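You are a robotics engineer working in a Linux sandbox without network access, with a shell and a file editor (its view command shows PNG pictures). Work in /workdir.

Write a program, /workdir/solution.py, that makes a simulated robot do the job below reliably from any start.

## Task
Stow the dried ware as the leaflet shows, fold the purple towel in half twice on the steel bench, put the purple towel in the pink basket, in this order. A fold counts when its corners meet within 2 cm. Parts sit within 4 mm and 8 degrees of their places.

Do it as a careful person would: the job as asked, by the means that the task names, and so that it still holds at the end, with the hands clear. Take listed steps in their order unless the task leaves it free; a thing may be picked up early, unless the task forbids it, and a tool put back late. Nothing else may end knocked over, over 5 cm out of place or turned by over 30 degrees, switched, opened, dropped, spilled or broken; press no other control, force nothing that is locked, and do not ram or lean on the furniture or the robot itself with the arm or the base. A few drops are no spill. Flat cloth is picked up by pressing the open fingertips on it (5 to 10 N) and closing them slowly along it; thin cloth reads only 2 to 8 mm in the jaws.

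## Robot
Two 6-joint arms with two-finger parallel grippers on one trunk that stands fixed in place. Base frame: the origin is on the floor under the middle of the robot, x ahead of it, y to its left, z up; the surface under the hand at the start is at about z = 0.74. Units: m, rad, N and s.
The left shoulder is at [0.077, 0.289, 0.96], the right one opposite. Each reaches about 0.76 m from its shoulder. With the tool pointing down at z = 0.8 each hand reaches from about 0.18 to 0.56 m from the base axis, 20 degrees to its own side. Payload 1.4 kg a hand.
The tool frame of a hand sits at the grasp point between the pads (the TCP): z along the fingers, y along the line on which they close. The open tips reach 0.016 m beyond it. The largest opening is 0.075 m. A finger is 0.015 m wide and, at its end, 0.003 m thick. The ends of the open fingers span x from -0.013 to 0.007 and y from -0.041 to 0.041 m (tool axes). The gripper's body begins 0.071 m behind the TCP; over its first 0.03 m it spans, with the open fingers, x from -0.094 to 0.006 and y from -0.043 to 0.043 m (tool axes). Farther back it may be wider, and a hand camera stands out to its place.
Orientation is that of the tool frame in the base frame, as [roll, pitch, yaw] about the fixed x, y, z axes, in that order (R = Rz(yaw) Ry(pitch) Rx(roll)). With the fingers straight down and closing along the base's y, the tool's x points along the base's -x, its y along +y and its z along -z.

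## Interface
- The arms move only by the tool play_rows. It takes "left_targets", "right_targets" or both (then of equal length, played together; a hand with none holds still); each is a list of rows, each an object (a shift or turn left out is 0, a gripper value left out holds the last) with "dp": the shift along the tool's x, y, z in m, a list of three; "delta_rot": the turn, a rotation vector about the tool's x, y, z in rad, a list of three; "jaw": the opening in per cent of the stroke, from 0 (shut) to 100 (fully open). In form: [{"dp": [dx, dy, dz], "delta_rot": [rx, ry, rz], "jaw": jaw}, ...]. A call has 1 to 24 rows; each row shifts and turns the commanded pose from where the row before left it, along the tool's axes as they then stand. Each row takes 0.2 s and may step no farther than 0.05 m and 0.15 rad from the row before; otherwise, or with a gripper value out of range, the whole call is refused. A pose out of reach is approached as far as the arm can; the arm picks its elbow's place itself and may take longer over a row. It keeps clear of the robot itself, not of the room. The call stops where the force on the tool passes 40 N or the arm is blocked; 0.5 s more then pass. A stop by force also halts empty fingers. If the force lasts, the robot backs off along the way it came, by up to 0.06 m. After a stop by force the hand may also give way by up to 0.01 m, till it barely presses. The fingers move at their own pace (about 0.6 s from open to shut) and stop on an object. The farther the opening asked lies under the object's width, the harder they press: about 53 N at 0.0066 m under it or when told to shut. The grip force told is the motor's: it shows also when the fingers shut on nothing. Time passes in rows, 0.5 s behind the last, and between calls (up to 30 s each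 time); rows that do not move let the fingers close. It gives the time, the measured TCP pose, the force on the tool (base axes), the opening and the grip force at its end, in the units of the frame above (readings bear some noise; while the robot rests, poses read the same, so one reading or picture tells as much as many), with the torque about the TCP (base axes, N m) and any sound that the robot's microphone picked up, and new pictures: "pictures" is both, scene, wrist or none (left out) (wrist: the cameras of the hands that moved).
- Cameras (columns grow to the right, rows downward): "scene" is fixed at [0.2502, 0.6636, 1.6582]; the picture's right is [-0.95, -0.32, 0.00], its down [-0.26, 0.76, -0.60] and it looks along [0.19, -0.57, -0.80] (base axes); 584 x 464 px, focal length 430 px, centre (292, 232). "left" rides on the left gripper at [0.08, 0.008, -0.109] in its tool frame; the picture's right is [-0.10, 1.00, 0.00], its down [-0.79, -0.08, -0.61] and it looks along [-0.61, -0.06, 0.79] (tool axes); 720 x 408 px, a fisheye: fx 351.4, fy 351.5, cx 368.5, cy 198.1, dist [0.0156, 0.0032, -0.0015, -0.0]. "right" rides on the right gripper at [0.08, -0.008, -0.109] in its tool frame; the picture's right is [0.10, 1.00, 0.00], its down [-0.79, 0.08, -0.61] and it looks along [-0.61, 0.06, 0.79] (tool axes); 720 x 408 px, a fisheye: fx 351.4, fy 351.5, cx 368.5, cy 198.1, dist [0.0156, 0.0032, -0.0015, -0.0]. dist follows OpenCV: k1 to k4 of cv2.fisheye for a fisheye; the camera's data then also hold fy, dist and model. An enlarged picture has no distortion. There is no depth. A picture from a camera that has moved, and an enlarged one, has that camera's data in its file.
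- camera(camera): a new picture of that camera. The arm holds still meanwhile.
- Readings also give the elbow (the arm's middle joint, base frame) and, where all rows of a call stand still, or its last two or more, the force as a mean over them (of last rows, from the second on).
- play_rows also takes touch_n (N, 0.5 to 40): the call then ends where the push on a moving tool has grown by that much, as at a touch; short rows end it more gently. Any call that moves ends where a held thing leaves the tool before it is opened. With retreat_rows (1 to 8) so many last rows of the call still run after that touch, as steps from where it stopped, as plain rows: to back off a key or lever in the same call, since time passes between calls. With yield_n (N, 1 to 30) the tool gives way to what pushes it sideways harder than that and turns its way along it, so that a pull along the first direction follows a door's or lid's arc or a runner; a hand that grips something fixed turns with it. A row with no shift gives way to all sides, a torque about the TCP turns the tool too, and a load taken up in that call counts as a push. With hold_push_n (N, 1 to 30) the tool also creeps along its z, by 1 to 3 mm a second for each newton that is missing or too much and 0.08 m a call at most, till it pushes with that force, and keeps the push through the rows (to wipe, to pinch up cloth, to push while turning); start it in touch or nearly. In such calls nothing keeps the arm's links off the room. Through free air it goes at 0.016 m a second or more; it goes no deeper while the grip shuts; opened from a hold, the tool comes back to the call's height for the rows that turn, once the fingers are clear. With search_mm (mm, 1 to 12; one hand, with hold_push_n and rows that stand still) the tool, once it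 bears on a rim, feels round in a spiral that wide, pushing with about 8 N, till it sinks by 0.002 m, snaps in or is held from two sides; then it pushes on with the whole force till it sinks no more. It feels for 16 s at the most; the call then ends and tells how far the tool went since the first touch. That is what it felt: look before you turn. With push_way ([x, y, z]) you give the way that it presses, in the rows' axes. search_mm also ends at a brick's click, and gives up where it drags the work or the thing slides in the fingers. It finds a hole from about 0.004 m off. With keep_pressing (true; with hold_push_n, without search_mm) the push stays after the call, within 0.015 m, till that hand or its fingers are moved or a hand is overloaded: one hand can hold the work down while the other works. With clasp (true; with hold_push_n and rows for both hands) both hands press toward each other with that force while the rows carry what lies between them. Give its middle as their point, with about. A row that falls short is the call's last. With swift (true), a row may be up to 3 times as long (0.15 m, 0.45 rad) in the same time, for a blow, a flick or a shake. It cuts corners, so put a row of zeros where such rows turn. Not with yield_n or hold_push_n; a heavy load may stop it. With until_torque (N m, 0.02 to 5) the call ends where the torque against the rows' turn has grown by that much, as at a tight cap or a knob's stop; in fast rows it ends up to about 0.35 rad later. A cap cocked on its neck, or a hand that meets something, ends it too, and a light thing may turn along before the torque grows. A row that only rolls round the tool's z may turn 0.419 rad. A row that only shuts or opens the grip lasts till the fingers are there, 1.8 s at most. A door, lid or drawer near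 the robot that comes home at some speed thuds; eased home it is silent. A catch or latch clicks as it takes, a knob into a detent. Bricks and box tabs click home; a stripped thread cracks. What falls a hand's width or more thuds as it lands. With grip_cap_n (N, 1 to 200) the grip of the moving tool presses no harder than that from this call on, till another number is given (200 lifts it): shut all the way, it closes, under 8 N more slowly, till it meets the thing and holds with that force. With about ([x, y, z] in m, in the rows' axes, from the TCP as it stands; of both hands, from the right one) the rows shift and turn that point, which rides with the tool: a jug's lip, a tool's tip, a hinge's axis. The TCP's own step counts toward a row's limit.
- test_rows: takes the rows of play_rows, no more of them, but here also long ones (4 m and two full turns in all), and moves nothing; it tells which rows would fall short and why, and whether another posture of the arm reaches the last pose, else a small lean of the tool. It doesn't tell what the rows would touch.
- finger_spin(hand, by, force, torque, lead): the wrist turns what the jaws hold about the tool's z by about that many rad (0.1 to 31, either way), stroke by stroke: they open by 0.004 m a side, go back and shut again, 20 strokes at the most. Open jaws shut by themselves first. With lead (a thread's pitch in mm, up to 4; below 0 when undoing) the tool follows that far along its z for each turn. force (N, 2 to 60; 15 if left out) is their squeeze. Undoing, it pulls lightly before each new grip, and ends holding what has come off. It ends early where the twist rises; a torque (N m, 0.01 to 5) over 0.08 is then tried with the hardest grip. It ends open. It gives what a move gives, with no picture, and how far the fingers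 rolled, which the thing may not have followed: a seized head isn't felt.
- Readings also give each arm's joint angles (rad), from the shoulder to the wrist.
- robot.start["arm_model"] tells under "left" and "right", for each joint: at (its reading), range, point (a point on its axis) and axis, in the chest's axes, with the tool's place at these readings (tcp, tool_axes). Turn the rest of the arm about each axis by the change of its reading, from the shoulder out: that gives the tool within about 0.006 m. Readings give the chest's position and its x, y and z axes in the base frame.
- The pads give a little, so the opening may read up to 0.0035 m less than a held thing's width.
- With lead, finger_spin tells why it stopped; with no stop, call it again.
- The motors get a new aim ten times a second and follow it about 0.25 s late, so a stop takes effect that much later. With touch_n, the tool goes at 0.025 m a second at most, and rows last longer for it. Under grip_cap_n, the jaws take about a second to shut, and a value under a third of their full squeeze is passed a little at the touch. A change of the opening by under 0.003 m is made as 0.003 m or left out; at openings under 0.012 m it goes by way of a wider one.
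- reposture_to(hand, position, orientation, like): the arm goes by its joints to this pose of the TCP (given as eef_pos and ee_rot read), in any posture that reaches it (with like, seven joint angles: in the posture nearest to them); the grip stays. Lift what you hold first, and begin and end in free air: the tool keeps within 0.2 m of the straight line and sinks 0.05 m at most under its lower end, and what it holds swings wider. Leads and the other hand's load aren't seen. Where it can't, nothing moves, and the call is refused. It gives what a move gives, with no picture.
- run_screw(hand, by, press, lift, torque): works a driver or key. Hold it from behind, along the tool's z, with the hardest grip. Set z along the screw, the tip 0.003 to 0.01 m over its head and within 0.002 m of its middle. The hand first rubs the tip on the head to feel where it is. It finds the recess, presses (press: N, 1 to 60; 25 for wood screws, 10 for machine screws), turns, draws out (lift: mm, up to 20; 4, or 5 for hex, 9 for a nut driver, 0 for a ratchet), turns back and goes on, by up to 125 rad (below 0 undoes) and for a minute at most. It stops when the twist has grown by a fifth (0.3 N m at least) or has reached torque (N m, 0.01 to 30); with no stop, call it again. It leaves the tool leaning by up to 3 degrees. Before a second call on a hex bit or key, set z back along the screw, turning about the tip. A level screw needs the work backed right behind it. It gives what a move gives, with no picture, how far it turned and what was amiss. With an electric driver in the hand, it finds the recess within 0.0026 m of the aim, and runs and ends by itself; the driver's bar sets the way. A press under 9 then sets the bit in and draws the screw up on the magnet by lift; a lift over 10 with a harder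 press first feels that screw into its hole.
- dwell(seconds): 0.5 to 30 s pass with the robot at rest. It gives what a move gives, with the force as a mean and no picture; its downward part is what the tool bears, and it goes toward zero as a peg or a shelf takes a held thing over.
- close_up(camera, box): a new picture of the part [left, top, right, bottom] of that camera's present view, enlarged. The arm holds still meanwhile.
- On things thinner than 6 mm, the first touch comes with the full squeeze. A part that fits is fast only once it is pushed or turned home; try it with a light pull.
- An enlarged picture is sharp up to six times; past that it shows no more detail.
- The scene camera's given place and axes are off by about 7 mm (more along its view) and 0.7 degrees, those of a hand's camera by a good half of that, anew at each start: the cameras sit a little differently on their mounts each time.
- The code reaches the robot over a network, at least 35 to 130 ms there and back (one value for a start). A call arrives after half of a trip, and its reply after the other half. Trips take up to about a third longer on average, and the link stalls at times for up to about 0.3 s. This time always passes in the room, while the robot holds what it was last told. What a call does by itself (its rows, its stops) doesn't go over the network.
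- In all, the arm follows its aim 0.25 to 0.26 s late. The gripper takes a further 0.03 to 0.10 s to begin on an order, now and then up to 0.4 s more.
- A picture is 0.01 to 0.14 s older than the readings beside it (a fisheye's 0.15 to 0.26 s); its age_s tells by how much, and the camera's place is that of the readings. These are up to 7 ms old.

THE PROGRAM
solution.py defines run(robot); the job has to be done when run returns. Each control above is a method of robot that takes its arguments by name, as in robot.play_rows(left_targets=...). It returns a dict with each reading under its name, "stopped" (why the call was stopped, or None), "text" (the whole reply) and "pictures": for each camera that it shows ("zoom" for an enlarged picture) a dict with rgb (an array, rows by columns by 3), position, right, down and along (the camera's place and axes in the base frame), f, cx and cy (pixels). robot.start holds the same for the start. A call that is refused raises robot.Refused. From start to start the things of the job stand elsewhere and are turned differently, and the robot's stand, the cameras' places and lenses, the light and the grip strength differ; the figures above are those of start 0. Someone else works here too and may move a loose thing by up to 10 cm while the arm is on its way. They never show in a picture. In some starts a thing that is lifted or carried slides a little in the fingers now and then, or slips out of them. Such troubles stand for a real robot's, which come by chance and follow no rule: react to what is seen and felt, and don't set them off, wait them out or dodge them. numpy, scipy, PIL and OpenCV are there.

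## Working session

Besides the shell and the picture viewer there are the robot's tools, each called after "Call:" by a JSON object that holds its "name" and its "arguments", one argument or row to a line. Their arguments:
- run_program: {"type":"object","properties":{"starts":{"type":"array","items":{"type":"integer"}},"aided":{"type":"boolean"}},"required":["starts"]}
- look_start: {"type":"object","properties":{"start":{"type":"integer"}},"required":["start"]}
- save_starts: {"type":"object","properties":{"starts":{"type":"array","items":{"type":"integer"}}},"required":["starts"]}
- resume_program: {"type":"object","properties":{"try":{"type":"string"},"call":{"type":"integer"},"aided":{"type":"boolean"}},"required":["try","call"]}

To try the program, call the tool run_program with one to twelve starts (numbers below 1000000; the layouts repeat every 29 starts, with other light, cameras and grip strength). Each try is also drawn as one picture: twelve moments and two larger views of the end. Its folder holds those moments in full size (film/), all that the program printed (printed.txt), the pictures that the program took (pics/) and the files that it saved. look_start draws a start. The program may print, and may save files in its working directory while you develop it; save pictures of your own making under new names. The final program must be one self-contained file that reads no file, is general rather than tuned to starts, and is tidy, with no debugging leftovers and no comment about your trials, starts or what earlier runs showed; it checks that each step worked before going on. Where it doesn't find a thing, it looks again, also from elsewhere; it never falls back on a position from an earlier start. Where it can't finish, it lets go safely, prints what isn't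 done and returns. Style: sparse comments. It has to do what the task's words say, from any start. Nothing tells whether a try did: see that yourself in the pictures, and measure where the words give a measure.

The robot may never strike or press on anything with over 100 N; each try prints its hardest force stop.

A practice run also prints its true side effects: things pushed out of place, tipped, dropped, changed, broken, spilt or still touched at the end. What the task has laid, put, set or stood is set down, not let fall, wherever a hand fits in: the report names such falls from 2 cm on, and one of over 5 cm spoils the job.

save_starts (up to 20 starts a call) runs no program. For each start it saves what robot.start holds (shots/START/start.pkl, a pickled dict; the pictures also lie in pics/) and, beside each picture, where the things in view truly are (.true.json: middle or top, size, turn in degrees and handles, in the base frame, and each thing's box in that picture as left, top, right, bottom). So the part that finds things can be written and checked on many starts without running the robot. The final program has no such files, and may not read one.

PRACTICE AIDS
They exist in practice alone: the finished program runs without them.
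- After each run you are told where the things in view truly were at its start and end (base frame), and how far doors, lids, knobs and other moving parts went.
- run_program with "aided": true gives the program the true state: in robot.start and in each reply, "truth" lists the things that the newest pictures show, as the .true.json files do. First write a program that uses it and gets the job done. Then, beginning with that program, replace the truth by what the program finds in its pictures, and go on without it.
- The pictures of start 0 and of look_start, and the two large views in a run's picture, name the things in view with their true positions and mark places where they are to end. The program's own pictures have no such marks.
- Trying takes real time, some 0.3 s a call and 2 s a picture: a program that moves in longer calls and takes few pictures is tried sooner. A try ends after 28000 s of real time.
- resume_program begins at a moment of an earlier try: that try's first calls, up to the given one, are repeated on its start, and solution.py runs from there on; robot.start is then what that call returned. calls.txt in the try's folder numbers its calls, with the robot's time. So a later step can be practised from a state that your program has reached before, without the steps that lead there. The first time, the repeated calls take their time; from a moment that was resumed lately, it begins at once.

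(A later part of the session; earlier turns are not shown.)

```bash
cd /workdir && cat src/c_sight.py; grep -n "" runs/016_start9/log.txt | sed -n 1,70p | cut -c1-170
```

```text
# How red, green and blue change from the inside of an edge to its outside.
ANY, BRIGHTER, DARKER = vec(0, 0, 0), vec(0.33, 0.33, 0.33), vec(-0.33, -0.33, -0.33)
INTO_BLUE, OUT_OF_BLUE = vec(-1.3, 0, 0.8), vec(1.3, 0, -0.8)


def wire(points, sense=ANY, tube=0.0):
    """Outline rows (point, tangent, sense, tube radius) along a chain of points, the inside to its left."""
    a, b = np.asarray(points[:-1], float), np.asarray(points[1:], float)
    return np.c_[(a + b) / 2, unit(b - a), np.tile(np.r_[sense, tube], (len(a), 1))]


def line(a, b, sense=ANY, tube=0.0, step=0.012):
    return wire(np.linspace(a, b, max(1, round(np.linalg.norm(np.subtract(b, a)) / step)) + 1), sense, tube)


def rod(a, b, tube, step=0.012):
    return np.r_[line(a, b, ANY, tube, step), line(b, a, ANY, tube, step)]


def circle(radius, z, sense=ANY, tube=0.0, count=48):
    a = np.linspace(0, 2 * np.pi, count + 1)
    r = radius / np.cos(np.pi / count)
    return wire(np.c_[r * np.cos(a), r * np.sin(a), np.full(len(a), z)], sense, tube)


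def oblong(length, width, z, corner, sense=ANY, tube=0.0, step=0.015):
    x, y = length / 2, width / 2
    ends = [((x, corner - y), (x, y - corner)), ((x - corner, y), (corner - x, y)),
            ((-x, y - corner), (-x, corner - y)), ((corner - x, -y), (x - corner, -y))]
    return np.concatenate([line(at(a, z), at(b, z), sense, tube, step) for a, b in ends])


def finger_outline(gap):
    rows = []
    for s in (1, -1):
        points = (FINGER + vec(0, gap / 2, 0)) * (1, s, 1)
        rows += [line(a, b, BRIGHTER, step=0.003) for a, b in zip(points[::s][:-1], points[::s][1:])]
    return np.concatenate(rows)


FINGER = np.array([[77, 168, -400], [73, 114, -260], [64, 66, -120], [64, 41, 20], [52, 25, 160], [52, 0, 160],
                   [-51, 0, 160], [-153, 0, 60], [-388, 0, -300]]) * 1e-4
FINGER_HULL = np.r_[FINGER, np.array([[8, 21, -52], [8, 24, -68], [8, 0, -72], [-60, 0, -68], [-30, 22, -68]]) * 1e-3]
PALM_HULL = np.array([[x, y, z] for x in (0.006, -0.1) for y in (-0.052, 0.052) for z in (-0.068, -0.13)])


class Kind:
    """A sort of thing: its outline about the middle of its foot, the finer one that shows from close by,
    and the discs (radius, height) by which it hides others."""

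    def __init__(self, name, outline, foot=BENCH, discs=(), detail=None, size=(0, 0)):
        self.name, self.outline, self.foot, self.discs = name, outline, foot, discs
        self.detail = outline if detail is None else detail
        self.radius, self.height = discs[0] if discs else size


def basin(name, radius, height, floor):
    """A steel basin shows both sides of its rim's bead, its flange's inner edge and rings on its floor."""
    flange = circle(radius - 0.0098, height - 0.002)
    outline = np.r_[circle(radius, height, BRIGHTER, -0.0012), circle(radius, height, DARKER, 0.0012, 24),
                    flange[::2], circle(floor, 0.0014, DARKER)]
    detail = np.r_[circle(radius, height, ANY, -0.0012), circle(radius, height, ANY, 0.0012), flange, circle(floor, 0.0014),
                   circle(1.113 * floor, 0.0052)[::2], circle(0.44 * floor, 0.0014)[::2], circle(0.531 * floor, 0.0014)[::2]]
    return Kind(name, outline, TRAY_FLOOR, ((radius + 0.001, height + 0.001), (0.75 * radius, height / 2), (floor, 0)), detail)


def moved(rows, p, R):
    return np.c_[p + rows[:, :3] @ R.T, rows[:, 3:6] @ R.T, rows[:, 6:]]


def cup_outline(count):
    return moved(circle(CUP_RADIUS, 0, count=count), CUP_AT, CUP_AXES)


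def ladle_outline(step):
    corners = np.r_[HANDLE * (1, -1, 1), HANDLE[::-1]]
    a = np.linspace(0, 2 * np.pi, round(0.08 / step) + 1)
    handle = [line(p, q, step=step) for p, q in zip(corners[:-1], corners[1:])]
    handle.append(wire(np.c_[0.008 * np.cos(a), 0.0046 * np.sin(a), 0 * a]))
    return np.r_[moved(np.concatenate(handle), HOLE, HANDLE_AXES), cup_outline(round(0.3 / step))]


TRAY_FLOOR = BENCH + 0.004
BOWL = Kind("bowl", circle(0.0582, 0.0525, INTO_BLUE), TRAY_FLOOR, ((0.061, 0.053), (0.053, 0.03), (0.036, 0.008)),
            circle(0.059, 0.0525, INTO_BLUE, -0.001, 96))
SMALL_BASIN = basin("small basin", 0.0777, 0.0493, 0.0439)
LARGE_BASIN = basin("large basin", 0.0916, 0.0546, 0.0513)
RING = Kind("ring", np.r_[circle(0.0572, 0.0075, DARKER), circle(0.0615, 0.0085, BRIGHTER)])
# The stand's axes have their origin in the ring.
POSTS = [(vec(0.075, y, 0.01), vec(0.075, y, 0.26)) for y in (-0.102, -0.337)]
RAIL = vec(0.075, -0.116, 0.275), vec(0.075, -0.323, 0.275)
PEGS = [(vec(0.075, y, 0.275), vec(0.019, y, 0.281)) for y in (-0.137, -0.217, -0.297)]
STAND = Kind("stand", np.concatenate([RING.outline, *[rod(a, b, 0.005, 0.018) for a, b in (*POSTS, RAIL)],
                                      *[rod(0.8 * a + 0.2 * b, b, 0.002, 0.007) for a, b in PEGS],
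                                      line((-0.0988, 0.09, 0.003), (-0.0988, -0.34, 0.003), BRIGHTER, step=0.015)]))
# A ladle's axes are those in which it lies, with the origin under its cup and x toward its hole.
CUP_AT, CUP_AXES, CUP_RADIUS = vec(0, 0, 0.0232), about((0, 1, 0), 20.5), 0.0361
HOLE, HANDLE_AXES = vec(0.2063, 0, 0.003), about((0, 1, 0), 2.7)
HANDLE = np.array([[-168, 80, 0], [-158, 50, 0], [-95, 51, 0], [-70, 65, 0], [-45, 86, 0], [-25, 99, 0], [-8, 104, 0],
                   [8, 101, 0], [12.3, 75, 0], [14.1, 25, 0]]) * (1e-3, 1e-4, 0)
CUP = Kind("cup", cup_outline(32))
LADLE = Kind("ladle", ladle_outline(0.012), TRAY_FLOOR, detail=ladle_outline(0.004), size=(0.037, 0.036))
TRAY = Kind("tray", oblong(0.33, 0.31, 0.006, 0.02, OUT_OF_BLUE, 0.005))
ON_BENCH, ROUND = vec(0.1, 0.1, 0.0005, 1e-5, 1e-5, 0.3), vec(0.1, 0.1, 0.0005, 1e-5, 1e-5, 1e-5)
LOOSE = vec(0.1, 0.1, 0.02, 0.06, 0.06, 1e-5)


class Thing:
    """Something seen; x is its shift and turn, in a frame (pivot, axes), from where it was first taken to be."""

    def __init__(self, kind, p, R=None, spread=ROUND, frame=None):
        self.kind, self.outline, self.landmark = kind, kind.outline, True
        self.base = np.asarray(p, float), np.eye(3) if R is None else R
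        self.origin, self.axes = frame or (self.base[0], np.eye(3))
        self.x, self.mean, self.spread = np.zeros(6), np.zeros(6), spread

    @property
    def pivot(self):
        return self.origin + self.axes @ self.x[:3]

    @property
    def p(self):
        return self.pivot + turn(self.axes @ self.x[3:]) @ (self.base[0] - self.origin)

    @property
    def R(self):
        return turn(self.axes @ self.x[3:]) @ self.base[1]

    @property
    def tilt(self):
        return np.degrees(np.arccos(min(self.R[2, 2], 1)))

    @property
    def twists(self):
        return twists(self.pivot, self.axes)

    def point(self, *local):
        return self.p + self.R @ vec(*local)


def purple(rgb):
    r, g, b = np.moveaxis(cv2.GaussianBlur(rgb, (0, 0), 1).astype(np.float32) + 4, -1, 0)
    return cv2.morphologyEx(((r > 1.2 * g) & (b > 1.5 * g) & (b > 1.1 * r)).astype(np.uint8), cv2.MORPH_OPEN, np.ones((3, 3))) > 0


def grid(*ranges):
    """All mixes of up to six ranges (half width, step) as rows of shift and turn."""
    axes = [np.arange(-round(r[0] / r[1]), round(r[0] / r[1]) + 1) * r[1] if r else [0.0] for r in ranges]
    return np.stack(np.meshgrid(*axes, *[[0.0]] * (6 - len(axes)), indexing="ij"), -1).reshape(-1, 6)


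def twists(p, R=np.eye(3)):
    """Velocity at the origin and spin for shifts along, and turns about, the axes R at p."""
    return np.block([[R, np.cross(p, R.T).T], [np.zeros((3, 3)), R]])


class View(Camera):
    """A hand's picture; x is the slack in the arm's joints when it was taken."""

    SLACK = np.radians([0.12, 0.1, 0.12, 0.2, 0.15, 0.15])

    def __init__(self, data, arm):
        super().__init__(data)
        self.arm, self.q, self.gap = arm, arm.q, arm.gap
        self.load = arm.chain.load(self.q, arm.burden)
        self.x, self.mean, self.spread = np.zeros(6), np.zeros(6), self.SLACK
        self.zoom = self.f[0] / 351
        self.grain = max(1.0, self.zoom / 2)
        self.image = cv2.GaussianBlur(self.rgb.astype(np.float32), (0, 0), 0.7 * self.grain)
        self.marks, self.maps = {}, {}
        self.update()
        self.mask()

    def update(self):
        arm = self.arm
        frames = arm.chain.frames(self.q + arm.bent(self.load, self.x))
        t, R = frames[-1]
        self.hand = p, R = arm.placed(t + R @ Chain.TCP_AT, R @ Chain.TCP_AXES)
        mp, mR = arm.camera_in_hand()
        self.p, self.R = p + R @ mp, R @ mR
        points, axes = arm.placed(np.array([t + r @ c for (t, r), c in zip(frames, Chain.AXIS_AT)]),
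                                  np.array([r @ a for (_, r), a in zip(frames, arm.chain.axes)]).T)
        joints = np.r_[np.cross(points, axes.T).T, axes]
        self.twists = np.c_[joints, twists(arm.foot + arm.x[6:9])[:, :5], twists(self.p, R),
                            joints[:, 1:4] * self.load[1:4], joints]

    def mask(self, margin=4):
        """Works out which pixels the gripper leaves clear."""
        clear = np.ones(self.rgb.shape[:2], np.uint8)
        for hull in [(FINGER_HULL + vec(0, self.gap / 2, 0)) * (1, s, 1) for s in (1, -1)] + [PALM_HULL]:
            points = np.concatenate([(hull[:, None] * t + hull * (1 - t)).reshape(-1, 3) for t in (0.25, 0.5, 1)])
            pixels = self.project(self.hand[0] + points @ self.hand[1].T).clip(-5000, 5000)
            cv2.fillConvexPoly(clear, cv2.convexHull(pixels.astype(np.int32)), 0)
        if self.dist is not None:
            rows, columns = np.indices(clear.shape)
            clear[np.hypot(columns - self.centre[0], rows - self.centre[1]) > 385] = 0
        self.room = cv2.distanceTransform(np.pad(clear, 1), cv2.DIST_L2, 3)[1:-1, 1:-1] / self.zoom - margin

    def shed(self):
        """Frees the picture; the traced edges stay."""
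        self.data = self.rgb = self.image = self.room = self.maps = None

    def frame_of(self, thing):
        return self.hand if thing.kind is FINGERS else (thing.p, thing.R)

    def edges(self, thing, rows):
        """Where outline rows lie in the room, as this camera sees them."""
        p, R = self.frame_of(thing)
        P, T = p + rows[:, :3] @ R.T, rows[:, 3:6] @ R.T
        return P + rows[:, 9:] * unit(np.cross(P - self.p, T)), T

    def hidden(self, P, things):
        out = np.zeros(len(P), bool)
        for thing in things:
            eye, local = (self.p - thing.p) @ thing.R, (P - thing.p) @ thing.R
            for radius, z in thing.kind.discs:
                t = (z - eye[2]) / np.minimum(local[:, 2] - eye[2], -1e-6)
                out |= (t > 0) & (t < 1) & (np.linalg.norm((eye + t[:, None] * (local - eye))[:, :2], axis=1) < radius + 0.003)
        return out

    def edge_map(self, sense, tolerance):
        """At half size and for 16 directions: how clear an edge of this sense lies within tolerance."""
        key = (*sense, tolerance)
        if key not in self.maps:
            small = cv2.GaussianBlur(cv2.resize(self.image, None, fx=0.5, fy=0.5, interpolation=cv2.INTER_AREA),
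                                     (0, 0), 0.5 * self.grain)
            level = cv2.blur(small, (5, 5)) + 15
            slope = (cv2.Sobel(small, -1, 1, 0) + 1j * cv2.Sobel(small, -1, 0, 1)) / (8 * level)
            g = slope @ sense.astype(np.float32) if sense.any() else np.sqrt((slope ** 2).mean(-1))
            strength = np.abs(g) ** 2 / (np.abs(g) ** 2 + 0.035 ** 2)
            size = 1 + 2 * round(tolerance * self.zoom / 2)
            disc = cv2.getStructuringElement(cv2.MORPH_ELLIPSE, (size, size))
            layers = []
            for a in np.arange(16) * np.pi / 8:
                c = np.cos(np.angle(g) - a)
                layers.append(cv2.dilate((255 * strength * (c.clip(0) if sense.any() else c) ** 12).astype(np.uint8), disc))
            self.maps[key] = np.array(layers)
        return self.maps[key]

    def tried(self, thing, rows, trials):
        """Pixels and directions of outline rows for each trial (shift, turn) of a thing."""
        P, T = self.edges(thing, rows)
        R = Rotation.from_rotvec(trials[:, 3:] @ thing.axes.T).as_matrix().transpose(0, 2, 1)
        moved = thing.pivot + trials[:, None, :3] @ thing.axes.T + (P - thing.pivot) @ R
        u = self.project(moved)
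        return u, unit(self.project(moved + 1e-4 * T @ R) - u)

    def sharpness(self, thing, rows, trials):
        """For each trial: how steeply the picture changes across the outline, from 0 to 1."""
        if "slopes" not in self.maps:
            level = np.log(self.image + 15) * self.grain / 8
            self.maps["slopes"] = cv2.Sobel(level, -1, 1, 0), cv2.Sobel(level, -1, 0, 1)
        u, t = self.tried(thing, rows, trials)
        g = sample(self.maps["slopes"][1], u) * t[..., :1] - sample(self.maps["slopes"][0], u) * t[..., 1:]
        m = np.where(rows[:, 6:9].any(1), (g * rows[:, 6:9]).sum(-1).clip(0), np.sqrt((g ** 2).mean(-1)))
        return (m / (m + 0.04)).mean(1)

    def polish(self, thing, others=(), first=1500):
        """Searches a thing's spread for the sharpest fit of its fine outline; gives how far that fit stands out."""
        chance, spread = np.random.default_rng(0), thing.spread
        for count in (first, *[250] * 9):
            rows = self.visible(thing, others, thing.kind.detail)
            if len(rows) < 0.17 * len(thing.kind.detail):
                return 0.0
            trials = np.r_[np.zeros((1, 6)), chance.normal(size=(count, 6)) * spread]
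            score = np.concatenate([self.sharpness(thing, rows, part) for part in np.array_split(trials, count // 800 + 1)])
            best = (300 * score - (((thing.x + trials - thing.mean) / thing.spread) ** 2).sum(1) / 2).argmax()
            thing.x = thing.x + trials[best]
            spread = spread * (0.4 if count == first else 0.7)
        around = chance.normal(size=(100, 6)) * (0.008, 0.008, 0.008, 0, 0, 0)
        return score[best] - np.median(self.sharpness(thing, rows, around))

    def votes(self, thing, trials, tolerance=3, most=48, least=0.4):
        """For each trial (shift, turn) of a thing: the share of its outline that lies on edges."""
        rows = thing.outline[::int(np.ceil(len(thing.outline) / most))]
        out = []
        for part in np.array_split(trials, len(trials) // 2000 + 1):
            u, t = self.tried(thing, rows, part)
            way = np.round(np.arctan2(t[..., 0], -t[..., 1]) * 8 / np.pi).astype(int) % 16
            x, y = np.moveaxis(u.clip(0, self.size - 1).astype(int), -1, 0)
            seen = self.sees(u) & ((self.room[y, x] > 0) | (thing.kind is FINGERS))
            score = np.zeros(seen.shape)
            for sense in np.unique(rows[:, 6:9], axis=0):
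                k = (rows[:, 6:9] == sense).all(1)
                score[:, k] = self.edge_map(sense, tolerance)[way[:, k], y[:, k] // 2, x[:, k] // 2] / 255
            out.append((score * seen).sum(1) / np.maximum(seen.sum(1) + 0.08 * len(rows), least * len(rows)))
        return np.concatenate(out)

    def visible(self, thing, others=(), rows=None):
        """The rows of a thing's outline that this picture can show."""
        rows = thing.outline if rows is None else rows
        P, _ = self.edges(thing, rows)
        u = self.project(P)
        seen = self.sees(u, 4)
        if thing.kind is not FINGERS:
            seen &= (sample(self.room, u) > 0) & ~self.hidden(P, [o for o in others if o is not thing])
            for radius, z in thing.kind.discs[:1]:
                eye, local = (self.p - thing.p) @ thing.R, rows[:, :3]
                cross = eye + (z - eye[2]) / np.minimum(local[:, 2:] - eye[2], -1e-6) * (local - eye)
                seen &= (local[:, 2] > z - 0.01) | (np.linalg.norm(cross[:, :2], axis=1) < radius - 0.012)
        return rows[seen]

    def profiles(self, thing, reach, others=()):
        """Edge strength across each visible outline point, at half-pixel steps out to reach."""
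        rows = self.visible(thing, others)
        P, T = self.edges(thing, rows)
        u = self.project(P)
        t = unit(self.project(P + 1e-4 * T) - u)
        n = t[:, ::-1] * (-1, 1)
        half = int(np.ceil(2 * reach * self.zoom / self.grain)) + 2
        steps = np.arange(-half, half + 1) * 0.5 * self.grain
        along = vec(-2, -1, 0, 1, 2)[:, None] * self.grain
        shades = sample(self.image, u[:, None, None] + steps[:, None, None] * n[:, None, None]
                        + along * t[:, None, None]).mean(2)
        slope = (shades[:, 2:] - shades[:, :-2]) / (ndimage.uniform_filter1d(shades, 17, axis=1)[:, 1:-1] + 15)
        sense = rows[:, None, 6:9]
        score = np.where(sense.any(-1), (slope * sense).sum(-1), np.sqrt((slope ** 2).mean(-1)))
        return rows, u, n, steps[1:-1], score

    def trace(self, thing, reach, others=()):
        """The edges found near a thing's outline, and how many were looked for."""
        rows, u, n, steps, score = self.profiles(thing, reach, others)
        a, b, c = score[:, :-2], score[:, 1:-1], score[:, 2:]
        worth = np.where((b >= a) & (b > c) & (b > 0.018), b / (np.abs(b) + 0.15), 0)
        worth = worth * np.exp(-(steps[1:-1] / (reach * self.zoom)) ** 2)
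        i, k = np.arange(len(u)), worth.argmax(1)
        a, b, c, found = a[i, k], b[i, k], c[i, k], worth[i, k] > 0
        offset = steps[k + 1] + 0.25 * self.grain * (a - c) / np.minimum(a - 2 * b + c, -1e-9)
        return (rows[found], (u + offset[:, None] * n)[found], n[found]), len(rows)

    def misfit(self, thing, marks):
        """Misfit of traced edges (fisheye pixels) and its change with the thing's motion."""
        rows, u, n = marks
        P, _ = self.edges(thing, rows)
        seen = self.project(P + np.r_[np.zeros((1, 3)), 1e-5 * np.eye(3)][:, None])
        across = ((seen - u) * n).sum(-1) / self.zoom
        g = (across[1:] - across[0]).T / 1e-5
        return across[0], np.c_[g, np.cross(P, g)]

    def normal_equations(self, thing, marks, scale):
        r, W = self.misfit(thing, marks)
        w = 1 / (1 + (r / scale) ** 2) ** 2 / (0.25 * max(scale, 1) ** 2) / (1 + len(r) / 12)
        return W.T @ (W * w[:, None]), W.T @ (r * w)

    def fit(self, thing, reaches=(8, 4, 2, 2), others=()):
        """Fits one thing to this picture; gives the share of its visible outline that agrees, and that size."""
        for reach in reaches:
            marks, count = self.trace(thing, reach, others)
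            for _ in range(2):
                A, b = self.normal_equations(thing, marks, 0.6 * reach)
                T = thing.twists * thing.spread
                thing.x -= thing.spread * np.linalg.solve(T.T @ A @ T + np.eye(6),
                                                          T.T @ b + (thing.x - thing.mean) / thing.spread)
        return self.agreement(thing, others)

    def agreement(self, thing, others=()):
        marks, count = self.trace(thing, 2, others)
        return (np.abs(self.misfit(thing, marks)[0]) < 1).sum() / max(count, 1), count / len(thing.outline)

    def spot(self, kind, around, span, spread, others=(), step=0.006, heights=None, turns=None, R=None, most=8):
        """Things of a kind within span of a place, each fitted to this picture: (agreement, thing), best first."""
        probe = Thing(kind, around, R)
        trials = grid((span, step), (span, step), heights, None, None, turns)
        places = probe.p + trials[:, :3]
        trials = trials[(np.linalg.norm(places - self.p, axis=1) < 0.75) & self.sees(self.project(places), -80 * self.zoom)]
        if not len(trials):
            return []
        score, found = self.votes(probe, trials, 4, 32), []
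        for _ in range(most):
            if score.max() < 0.3:
                break
            best = trials[score.argmax()]
            thing = Thing(kind, around, R, spread)
            thing.x, thing.mean = best.copy(), best * (1, 1, 0, 0, 0, 1)
            share, seen = self.fit(thing, others=others)
            share *= min(1, seen / 0.55)
            score[np.linalg.norm(trials[:, :2] - best[:2], axis=1) < (0.06 if share > 0.85 else 0.02)] = 0
            found.append((share, thing))
        found.sort(key=lambda f: -f[0])
        return [f for i, f in enumerate(found) if all(dist(f[1].p, g[1].p) > 0.03 for g in found[:i])]

    def align(self, things, others, doubt):
        """Turns the camera, by up to doubt (rad), till known things lie on their edges."""
        parts = []
        for thing in things:
            rows = self.visible(thing, others)
            P, T = self.edges(thing, rows)
            parts.append(np.c_[P - self.p, T, rows[:, 6:9], np.zeros(len(P))])
        rows = np.concatenate(parts + [np.zeros((0, 10))])
        if len(rows) < 20:
            return
        whole = Thing(Kind("all", rows), self.p, spread=np.r_[[0.2 * doubt] * 3, [doubt] * 3])
        trials = grid(None, None, None, *[(doubt, 0.012)] * 3)
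        score = self.votes(whole, trials, 4, 120, 0.8) * (1 - 0.05 * (trials ** 2).sum(1) / doubt ** 2)
        whole.x = trials[score.argmax()].copy()
        self.fit(whole, (8, 5, 3, 2) if doubt > 0.03 else (5, 3, 2))
        self.p, self.R = self.p - whole.R.T @ whole.x[:3], whole.R.T @ self.R


FINGERS = Kind("fingers", None)


def adjust(views, scales=(1.0, 1.0)):
    """Fits the arms' calibrations and the things' places to all traced edges at once."""
    blocks = list(dict.fromkeys([b for view in views for b in (view.arm, view, *view.marks)]))
    ends = np.cumsum([len(b.x) for b in blocks])
    index = {b: np.arange(end - len(b.x), end) for b, end in zip(blocks, ends)}
    for scale in scales:
        H = np.eye(ends[-1])
        g = np.concatenate([(b.x - b.mean) / b.spread for b in blocks])
        for view in views:
            view.update()
            for thing, marks in view.marks.items():
                A, b = view.normal_equations(thing, marks, scale)
                T = np.c_[-view.twists, thing.twists] * np.r_[view.arm.spread, view.spread, thing.spread]
                if thing.kind is FINGERS:
                    T[:, :11] = T[:, 17:] = 0
                i = np.r_[index[view.arm], index[view], index[thing]]
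                H[np.ix_(i, i)] += T.T @ A @ T
                g[i] += T.T @ b
        step = np.linalg.solve(H, g)
        for b in blocks:
            b.x = b.x - b.spread * step[index[b]]
    for view in views:
        view.update()
1:left off [-0.13 -0.11 -0.19  1.92 -0.69  3.8 ] foot [-0.4  2.5  0.2] [ 0.04 -0.87] mount [ 0.7 -0.6 -7.2] [-0.38 -0.46  0.43] sag [0.07 0.14 0.44]
2:right off [-0.15 -0.54  0.2   1.47 -0.61  2.53] foot [ 1.1 -3.5  0.3] [-0.14 -0.83] mount [-3.1  0.7  0.5] [ 0.06 -0.22 -0.07] sag [0.06 0.15 0.39]
3:l:fbbbbbts r:fbblsts l:fbbbts r:fblsts l:fbbbbbts r:fblt l:fbbbbts r:fblsts l:fbblsbtts r:fbbbltts
4:[('bowl', 501, 159), ('bowl', 391, 260), ('bowl', 283, -618), ('bowl', 280, 360), ('bowl', 280, 158), ('large basin', 465, -582), ('small basin', 308, -446), ('bowl', 5
5:7.493713429 22.6 2380
6:plan large basin right (80, 1, 0) 55.0
7:   moved 53.9 tilt 0.7
8:plan large basin right (90, 1, 0) 61.7
9:   moved 0.2 tilt 0.3
10:   moved 1.4 tilt 0.4
11:   miss [-0.2  0.1  1. ]
12:   in hand [0.25] [-1.4 -0.3  0.8] [ 1.9 -1.4 -1.7] tilt 2.4 0.008
13:   in hand [0.23] [-0.5  0.8  1.3] [ 1.   5.2 -1.4] tilt 4.8 0.008
14:   in hand [0.23] [-0.6  0.4 -0.5] [-0.1  0.4  0.5] tilt 0.2 0.008
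15:   near  [ 0.7 -0.1  9.8] [-4.6 -4.  -0.6] L(-3 0 9|1)
16:   open  [ 0.4  1.  11.1] [ 1.  -0.3  1.1] L(-3 0 9|1)
17:   back  away [ 1.   -0.03] [ 3.1  2.7 -0.3] L(-3 0 9|1)
18:   measure 0.25 [-0.6  1.6  9.9] tilt 0.3 L(-3 0 9|1) t
19:plan small basin right (70, 1, 0) 91.8
20:   moved 0.6 tilt 0.1
21:   moved 1.8 tilt 0.9
22:   miss [ 0.4 -0.7  0.2]
23:   in hand [0.28] [-0.9 -0.2  0.7] [ 1.8  0.7 -0.9] tilt 2.5 0.0084
24:   in hand [0.23] [-0.8  1.1  0.9] [ 0.7  1.1 -0.9] tilt 1.0 0.0084
25:   in hand [0.22] [ 0.1 -0.1  0.5] [-0.6 -0.5 -0.2] tilt 0.9 0.0084
26:   near  [ 6.4 -1.5 16.3] [1.5 1.7 3.1] L(-2 1 9|1) S(4 -4 17|0)
27:   open  [ 7.8 -0.8 17.9] [3.4 3.1 2.3] L(-2 1 9|1) S(5 -3 17|1)
28:   back  away [ 1.   -0.08] [3.2 1.5 0.6] L(-8 0 12|2) S(-9 -3 19|1)
29:   measure 0.22 [-5.6 -1.5 12.6] tilt 1.2 L(-6 0 9|2) S(-9 -3 14|2) t
30:plan bowl left (90, 1, 0) 132.2
31:   moved 0.3 tilt 0.3
32:   moved 1.5 tilt 0.3
33:   miss [0.3 0.2 0.8]
34:   in hand [0.72] [-0.6  0.5 -0.3] [ 1.5 -0.6 -0.5] tilt 1.6 0.0044
35:   in hand [0.75] [ 0.  -0.1 -0.3] [-0.1 -0.2  0.2] tilt 1.0 0.0044
36:   in hand [0.75] [-0.1 -0.1 -0.1] [ 0.  -0.1  0.2] tilt 0.7 0.0044
37:   near  [ 0.   1.3 18.5] [ 2.  -1.1 -1.5] S(-8 -4 14|2) B(-1 -1 19|0)
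38:   open  [ 0.1 -0.3 19.5] [ 5.  -3.2 -1.3] S(-8 -4 14|2) B(-1 -1 19|1)
39:   back  away [ 0.99 -0.16] [ 6.2 -3.8  0.3] S(-8 -4 14|2) B(-1 -1 19|1)
40:   measure 0.66 [-2.3 -1.1 19.2] tilt 1.0 L(-6 0 9|2) S(-8 -4 14|2) B(-1 -1 19|1) bbts
41:plan bowl left (180, 1, 0) 162.5
42:   moved 0.6 tilt 0.2
43:   moved 1.4 tilt 0.3
44:   miss [0.4 0.7 0.3]
45:   in hand [0.71] [0.3 1.8 1.1] [2.  0.7 0.5] tilt 0.7 0.004
46:   in hand [0.76] [-0.7 -0.1  0.4] [-0.2  0.2  0.6] tilt 1.1 0.004
47:   in hand [0.73] [-0.4 -0.1  0.2] [-0.1  0.1  0.4] tilt 0.3 0.004
48:   near  [-1.6 -0.4 31. ] [ 5.1 -2.2 -0.8] B(-1 -1 19|2) B(-1 -1 31|0)
49:   open  [ 0.2 -2.6 35. ] [ 5.1 -2.3  1.1] B(-1 -1 18|2) B(-1 -1 28|2)
50:   back  away [ 0.98 -0.21] [-1.6  1.8 -1.6] B(-1 -1 18|2) B(-1 -1 28|2)
51:   measure 0.68 [-2.6 -0.9 29. ] tilt 2.1 S(-7 -3 14|2) B(-1 -1 18|2) B(-1 -1 28|2) bts
52:   nudge right [-0.89 -0.45 -0.  ] 31.0
53:   nudged [-0.6  0.2 -0.1] [-4.6 -2.7 -0.6] B(-1 -1 18|2) B(0 -1 27|2)
54:   measure 0.64 [-2.1 -0.2 30.3] tilt 1.8 S(-7 -3 13|2) B(-1 -1 18|2) B(0 -1 27|2) s
55:plan bowl left (200, 1, 0) 215.5
56:   moved 0.6 tilt 0.2
57:   moved 2.9 tilt 0.2
58:   miss [ 0.2 -0.7  0.3]
59:   in hand [0.73] [-0.8  0.2  0.2] [ 1.3  2.1 -0.7] tilt 1.6 0.0036
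60:   in hand [0.76] [-0.   0.   0.2] [ 0.1  0.1 -0.1] tilt 0.9 0.0036
61:   in hand [0.73] [ 0.1  0.  -0.1] [ 0.  0. -0.] tilt 0.4 0.0036
62:   near  [ 1.2 -1.7 42.8] [-0.9  0.7 -1.2] B(0 -1 27|2) B(2 -1 43|1)
63:   open  [ 2.  -2.2 43.7] [ 4.2 -1.5 -0.3] B(0 -1 27|2) B(0 -1 37|2)
64:   back  away [ 0.97 -0.25] [ 5.6 -2.8 -0.3] B(0 -1 27|2) B(0 -1 37|2)
65:   measure 0.69 [-2.8 -0.7 37.8] tilt 2.5 B(-1 -1 18|2) B(0 -1 27|2) B(0 -1 37|2) bts
66:   nudge left [-1.   -0.04 -0.  ] 40.0
67:   nudged [0.5 0.6 0.7] [-3.4  2.3 -1.2] B(0 -1 27|2) B(0 -1 37|2)
68:   measure 0.69 [-2.8 -0.3 37.7] tilt 2.3 B(0 -1 18|2) B(0 -1 27|2) B(0 -1 37|2) ts
69:plan bowl left (30, 1, 0) 265.1
70:   moved 1.7 tilt 0.2
```

```bash
cd /workdir && grep -h -E "END|AGAIN|STOP" runs/016_*/log.txt | cut -c1-200; grep -B12 -A8 "sits badly" runs/01[56]_*/log.txt | cut -c1-190 | head -50; grep -h -E "measure" runs/016_start{6,33}/log.txt | cut -c1-130
```

```text
END L(0 -1 8|0) S(-1 -1 12|0) B(0 -1 16|0) B(0 -1 26|0) B(0 -1 38|0) B(0 -1 49|0) B(0 -1 58|0) B(0 -1 68|0) 402.4 35.696238042 247.804
END L(0 -1 8|0) S(-1 0 12|0) B(1 -1 17|0) B(1 -1 26|0) B(1 -1 35|0) B(1 0 47|0) B(1 0 56|0) B(3 1 68|5) 407.0 36.724500585 247.608
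   STOP play_rows stopped in row 6 (left hand): the force on the tool changed by as much as was asked; the commanded pose now lies on the row's line, as far along as the tool got
   AGAIN it sits badly in the hand
   STOP play_rows stopped in row 6 (left hand): the force on the tool changed by as much as was asked; the commanded pose now lies on the row's line, as far along as the tool got
   AGAIN it sits badly in the hand
END L(-5 0 9|1) S(-5 -3 13|1) B(1 -1 18|1) B(1 0 27|1) B(1 0 36|1) B(2 -1 48|1) B(2 -1 57|1) B(2 0 67|1) 468.2 40.126728742 245.02
runs/016_start9/log.txt-   open  [ 2.  -2.2 43.7] [ 4.2 -1.5 -0.3] B(0 -1 27|2) B(0 -1 37|2)
runs/016_start9/log.txt-   back  away [ 0.97 -0.25] [ 5.6 -2.8 -0.3] B(0 -1 27|2) B(0 -1 37|2)
runs/016_start9/log.txt-   measure 0.69 [-2.8 -0.7 37.8] tilt 2.5 B(-1 -1 18|2) B(0 -1 27|2) B(0 -1 37|2) bts
runs/016_start9/log.txt-   nudge left [-1.   -0.04 -0.  ] 40.0
runs/016_start9/log.txt-   nudged [0.5 0.6 0.7] [-3.4  2.3 -1.2] B(0 -1 27|2) B(0 -1 37|2)
runs/016_start9/log.txt-   measure 0.69 [-2.8 -0.3 37.7] tilt 2.3 B(0 -1 18|2) B(0 -1 27|2) B(0 -1 37|2) ts
runs/016_start9/log.txt-plan bowl left (30, 1, 0) 265.1
runs/016_start9/log.txt-   moved 1.7 tilt 0.2
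runs/016_start9/log.txt-   moved 2.0 tilt 1.3
runs/016_start9/log.txt-   miss [-0.6 -0.6  1.2]
runs/016_start9/log.txt-   in hand [0.7] [-1.4  0.5 -0.1] [ 1.4 -0.1 -0.2] tilt 2.5 0.0032
runs/016_start9/log.txt-   STOP play_rows stopped in row 6 (left hand): the force on the tool changed by as much as was asked; the commanded pose now lies on the row's line, as far along as 
runs/016_start9/log.txt:   AGAIN it sits badly in the hand
runs/016_start9/log.txt-   found [0.2819 0.1561 0.7434] 0.9308016231582327
runs/016_start9/log.txt-plan bowl left (30, 1, 0) 291.4
runs/016_start9/log.txt-   moved 0.5 tilt 0.2
runs/016_start9/log.txt-   moved 2.4 tilt 1.4
runs/016_start9/log.txt-   miss [0.4 0.2 0.5]
runs/016_start9/log.txt-   in hand [0.68] [-1.7 -0.   0.5] [ 1.6 -0.2  0.6] tilt 3.1 0.0036
runs/016_start9/log.txt-   STOP play_rows stopped in row 6 (left hand): the force on the tool changed by as much as was asked; the commanded pose now lies on the row's line, as far along as 
runs/016_start9/log.txt:   AGAIN it sits badly in the hand
runs/016_start9/log.txt-   found [0.2845 0.1532 0.743 ] 0.8702148306812914
runs/016_start9/log.txt-plan bowl left (30, 1, 0) 314.1
runs/016_start9/log.txt-   moved 0.5 tilt 1.3
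runs/016_start9/log.txt-   moved 2.5 tilt 0.2
runs/016_start9/log.txt-   miss [-0.4 -0.2  0.7]
runs/016_start9/log.txt-   in hand [0.69] [-0.9  0.3 -0.8] [1.4 0.3 0.5] tilt 1.3 0.0036
runs/016_start9/log.txt-   in hand [0.74] [ 0.2 -0.2  0.4] [ 0.4 -0.3 -0.1] tilt 2.0 0.0036
runs/016_start9/log.txt-   in hand [0.73] [-0.1 -0.  -0.1] [-0.   0.1  0. ] tilt 0.4 0.0036
   measure 0.29 [1.6 1.9 8.4] tilt 0.8 L(2 0 8|1) bbts
   measure 0.35 [-0.1  1.1  7.9] tilt 0.9 L(0 -1 8|0) bs
   measure 0.28 [ 1.4  0.4 11.1] tilt 0.5 L(-1 -2 8|0) S(1 -1 12|0) b
   measure 0.67 [-4.7 -0.6 16.6] tilt 0.9 L(-1 -2 8|0) S(-2 -1 12|0) B(-3 -1 17|0) bts
   measure 0.66 [-5.2 -0.4 27.4] tilt 1.1 S(-2 -1 12|0) B(-3 -1 17|0) B(-3 -1 26|0) s
   measure 0.69 [-1.9 -0.9 27.2] tilt 0.9 S(-1 -1 12|0) B(0 -1 17|0) B(0 -1 26|0) ts
   measure 0.67 [-1.2 -1.6 36.2] tilt 0.8 B(0 -1 17|0) B(0 -1 26|0) B(0 -1 36|0) ts
   measure 0.68 [-1.3 -0.5 47.9] tilt 1.0 B(0 -1 26|0) B(0 -1 36|0) B(0 -1 47|0) ts
   measure 0.69 [-1.1  0.2 57.3] tilt 0.9 B(0 -1 36|0) B(0 -1 47|0) B(0 -1 56|0) ts
   measure 0.76 [-1.9 -3.7 67.8] tilt 0.9 B(0 -1 47|0) B(0 -1 56|0) B(0 -1 66|0) t
   measure 0.69 [ 2.5  1.8 70.1] tilt 3.9 B(1 0 47|0) B(1 0 56|0) B(3 1 68|5) ts
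   measure 0.69 [ 1.9  2.1 70.5] tilt 3.8 B(1 0 47|0) B(1 0 56|0) B(3 1 68|5) ts
   measure 0.69 [ 3.5 -0.2 70.1] tilt 3.9 B(1 0 47|0) B(1 0 56|0) B(4 -1 68|5) ts
   measure 0.69 [ 2.5 -0.1 70.9] tilt 3.5 B(1 0 47|0) B(1 0 56|0) B(4 -1 68|5) ts
   measure 0.24 [0.6 0.7 8.3] tilt 0.6 L(0 -1 8|0) bts
   measure 0.24 [ 0.2 -1.5 11.5] tilt 0.4 L(0 -1 8|0) S(0 -3 12|0) bts
   measure 0.65 [-4.1  0.9 16.3] tilt 0.6 L(0 -1 8|0) S(-2 -1 12|0) B(-3 0 17|0) bbts
   measure 0.65 [-3.1  1.2 26.6] tilt 0.4 S(-2 -1 12|0) B(-3 0 17|0) B(-3 0 26|0) bts
   measure 0.68 [-3.4 -0.1 26.4] tilt 0.5 S(-1 -1 12|0) B(-2 -1 17|0) B(-2 -1 26|0) bts
   measure 0.68 [-2.9 -0.1 25.9] tilt 0.6 S(-1 -1 12|0) B(-1 -1 17|0) B(-1 -1 26|0) bts
   measure 0.68 [-2.2 -0.3 26.1] tilt 0.5 S(-1 -1 12|0) B(0 -1 17|0) B(0 -1 26|0) bts
   measure 0.68 [ 0.1 -0.4 37.5] tilt 0.1 B(0 -1 17|0) B(0 -1 26|0) B(0 -1 38|0) btts
   measure 0.68 [-1.5 -0.9 48.9] tilt 0.8 B(0 -1 26|0) B(0 -1 38|0) B(0 -1 49|0) bts
   measure 0.68 [-1.4 -0.7 58.6] tilt 0.7 B(0 -1 38|0) B(0 -1 49|0) B(0 -1 58|0) ts
   measure 0.70 [-1.1 -1.  69.8] tilt 0.4 B(0 -1 49|0) B(0 -1 58|0) B(0 -1 68|0) ts
   measure 0.72 [ 6.   1.7 69.6] tilt 0.4 B(7 1 49|0) B(7 1 58|0) B(7 1 68|0) ts
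   measure 0.72 [ 5.1  1.6 69.7] tilt 0.3 B(6 1 49|0) B(6 1 58|0) B(6 1 68|0) ts
```

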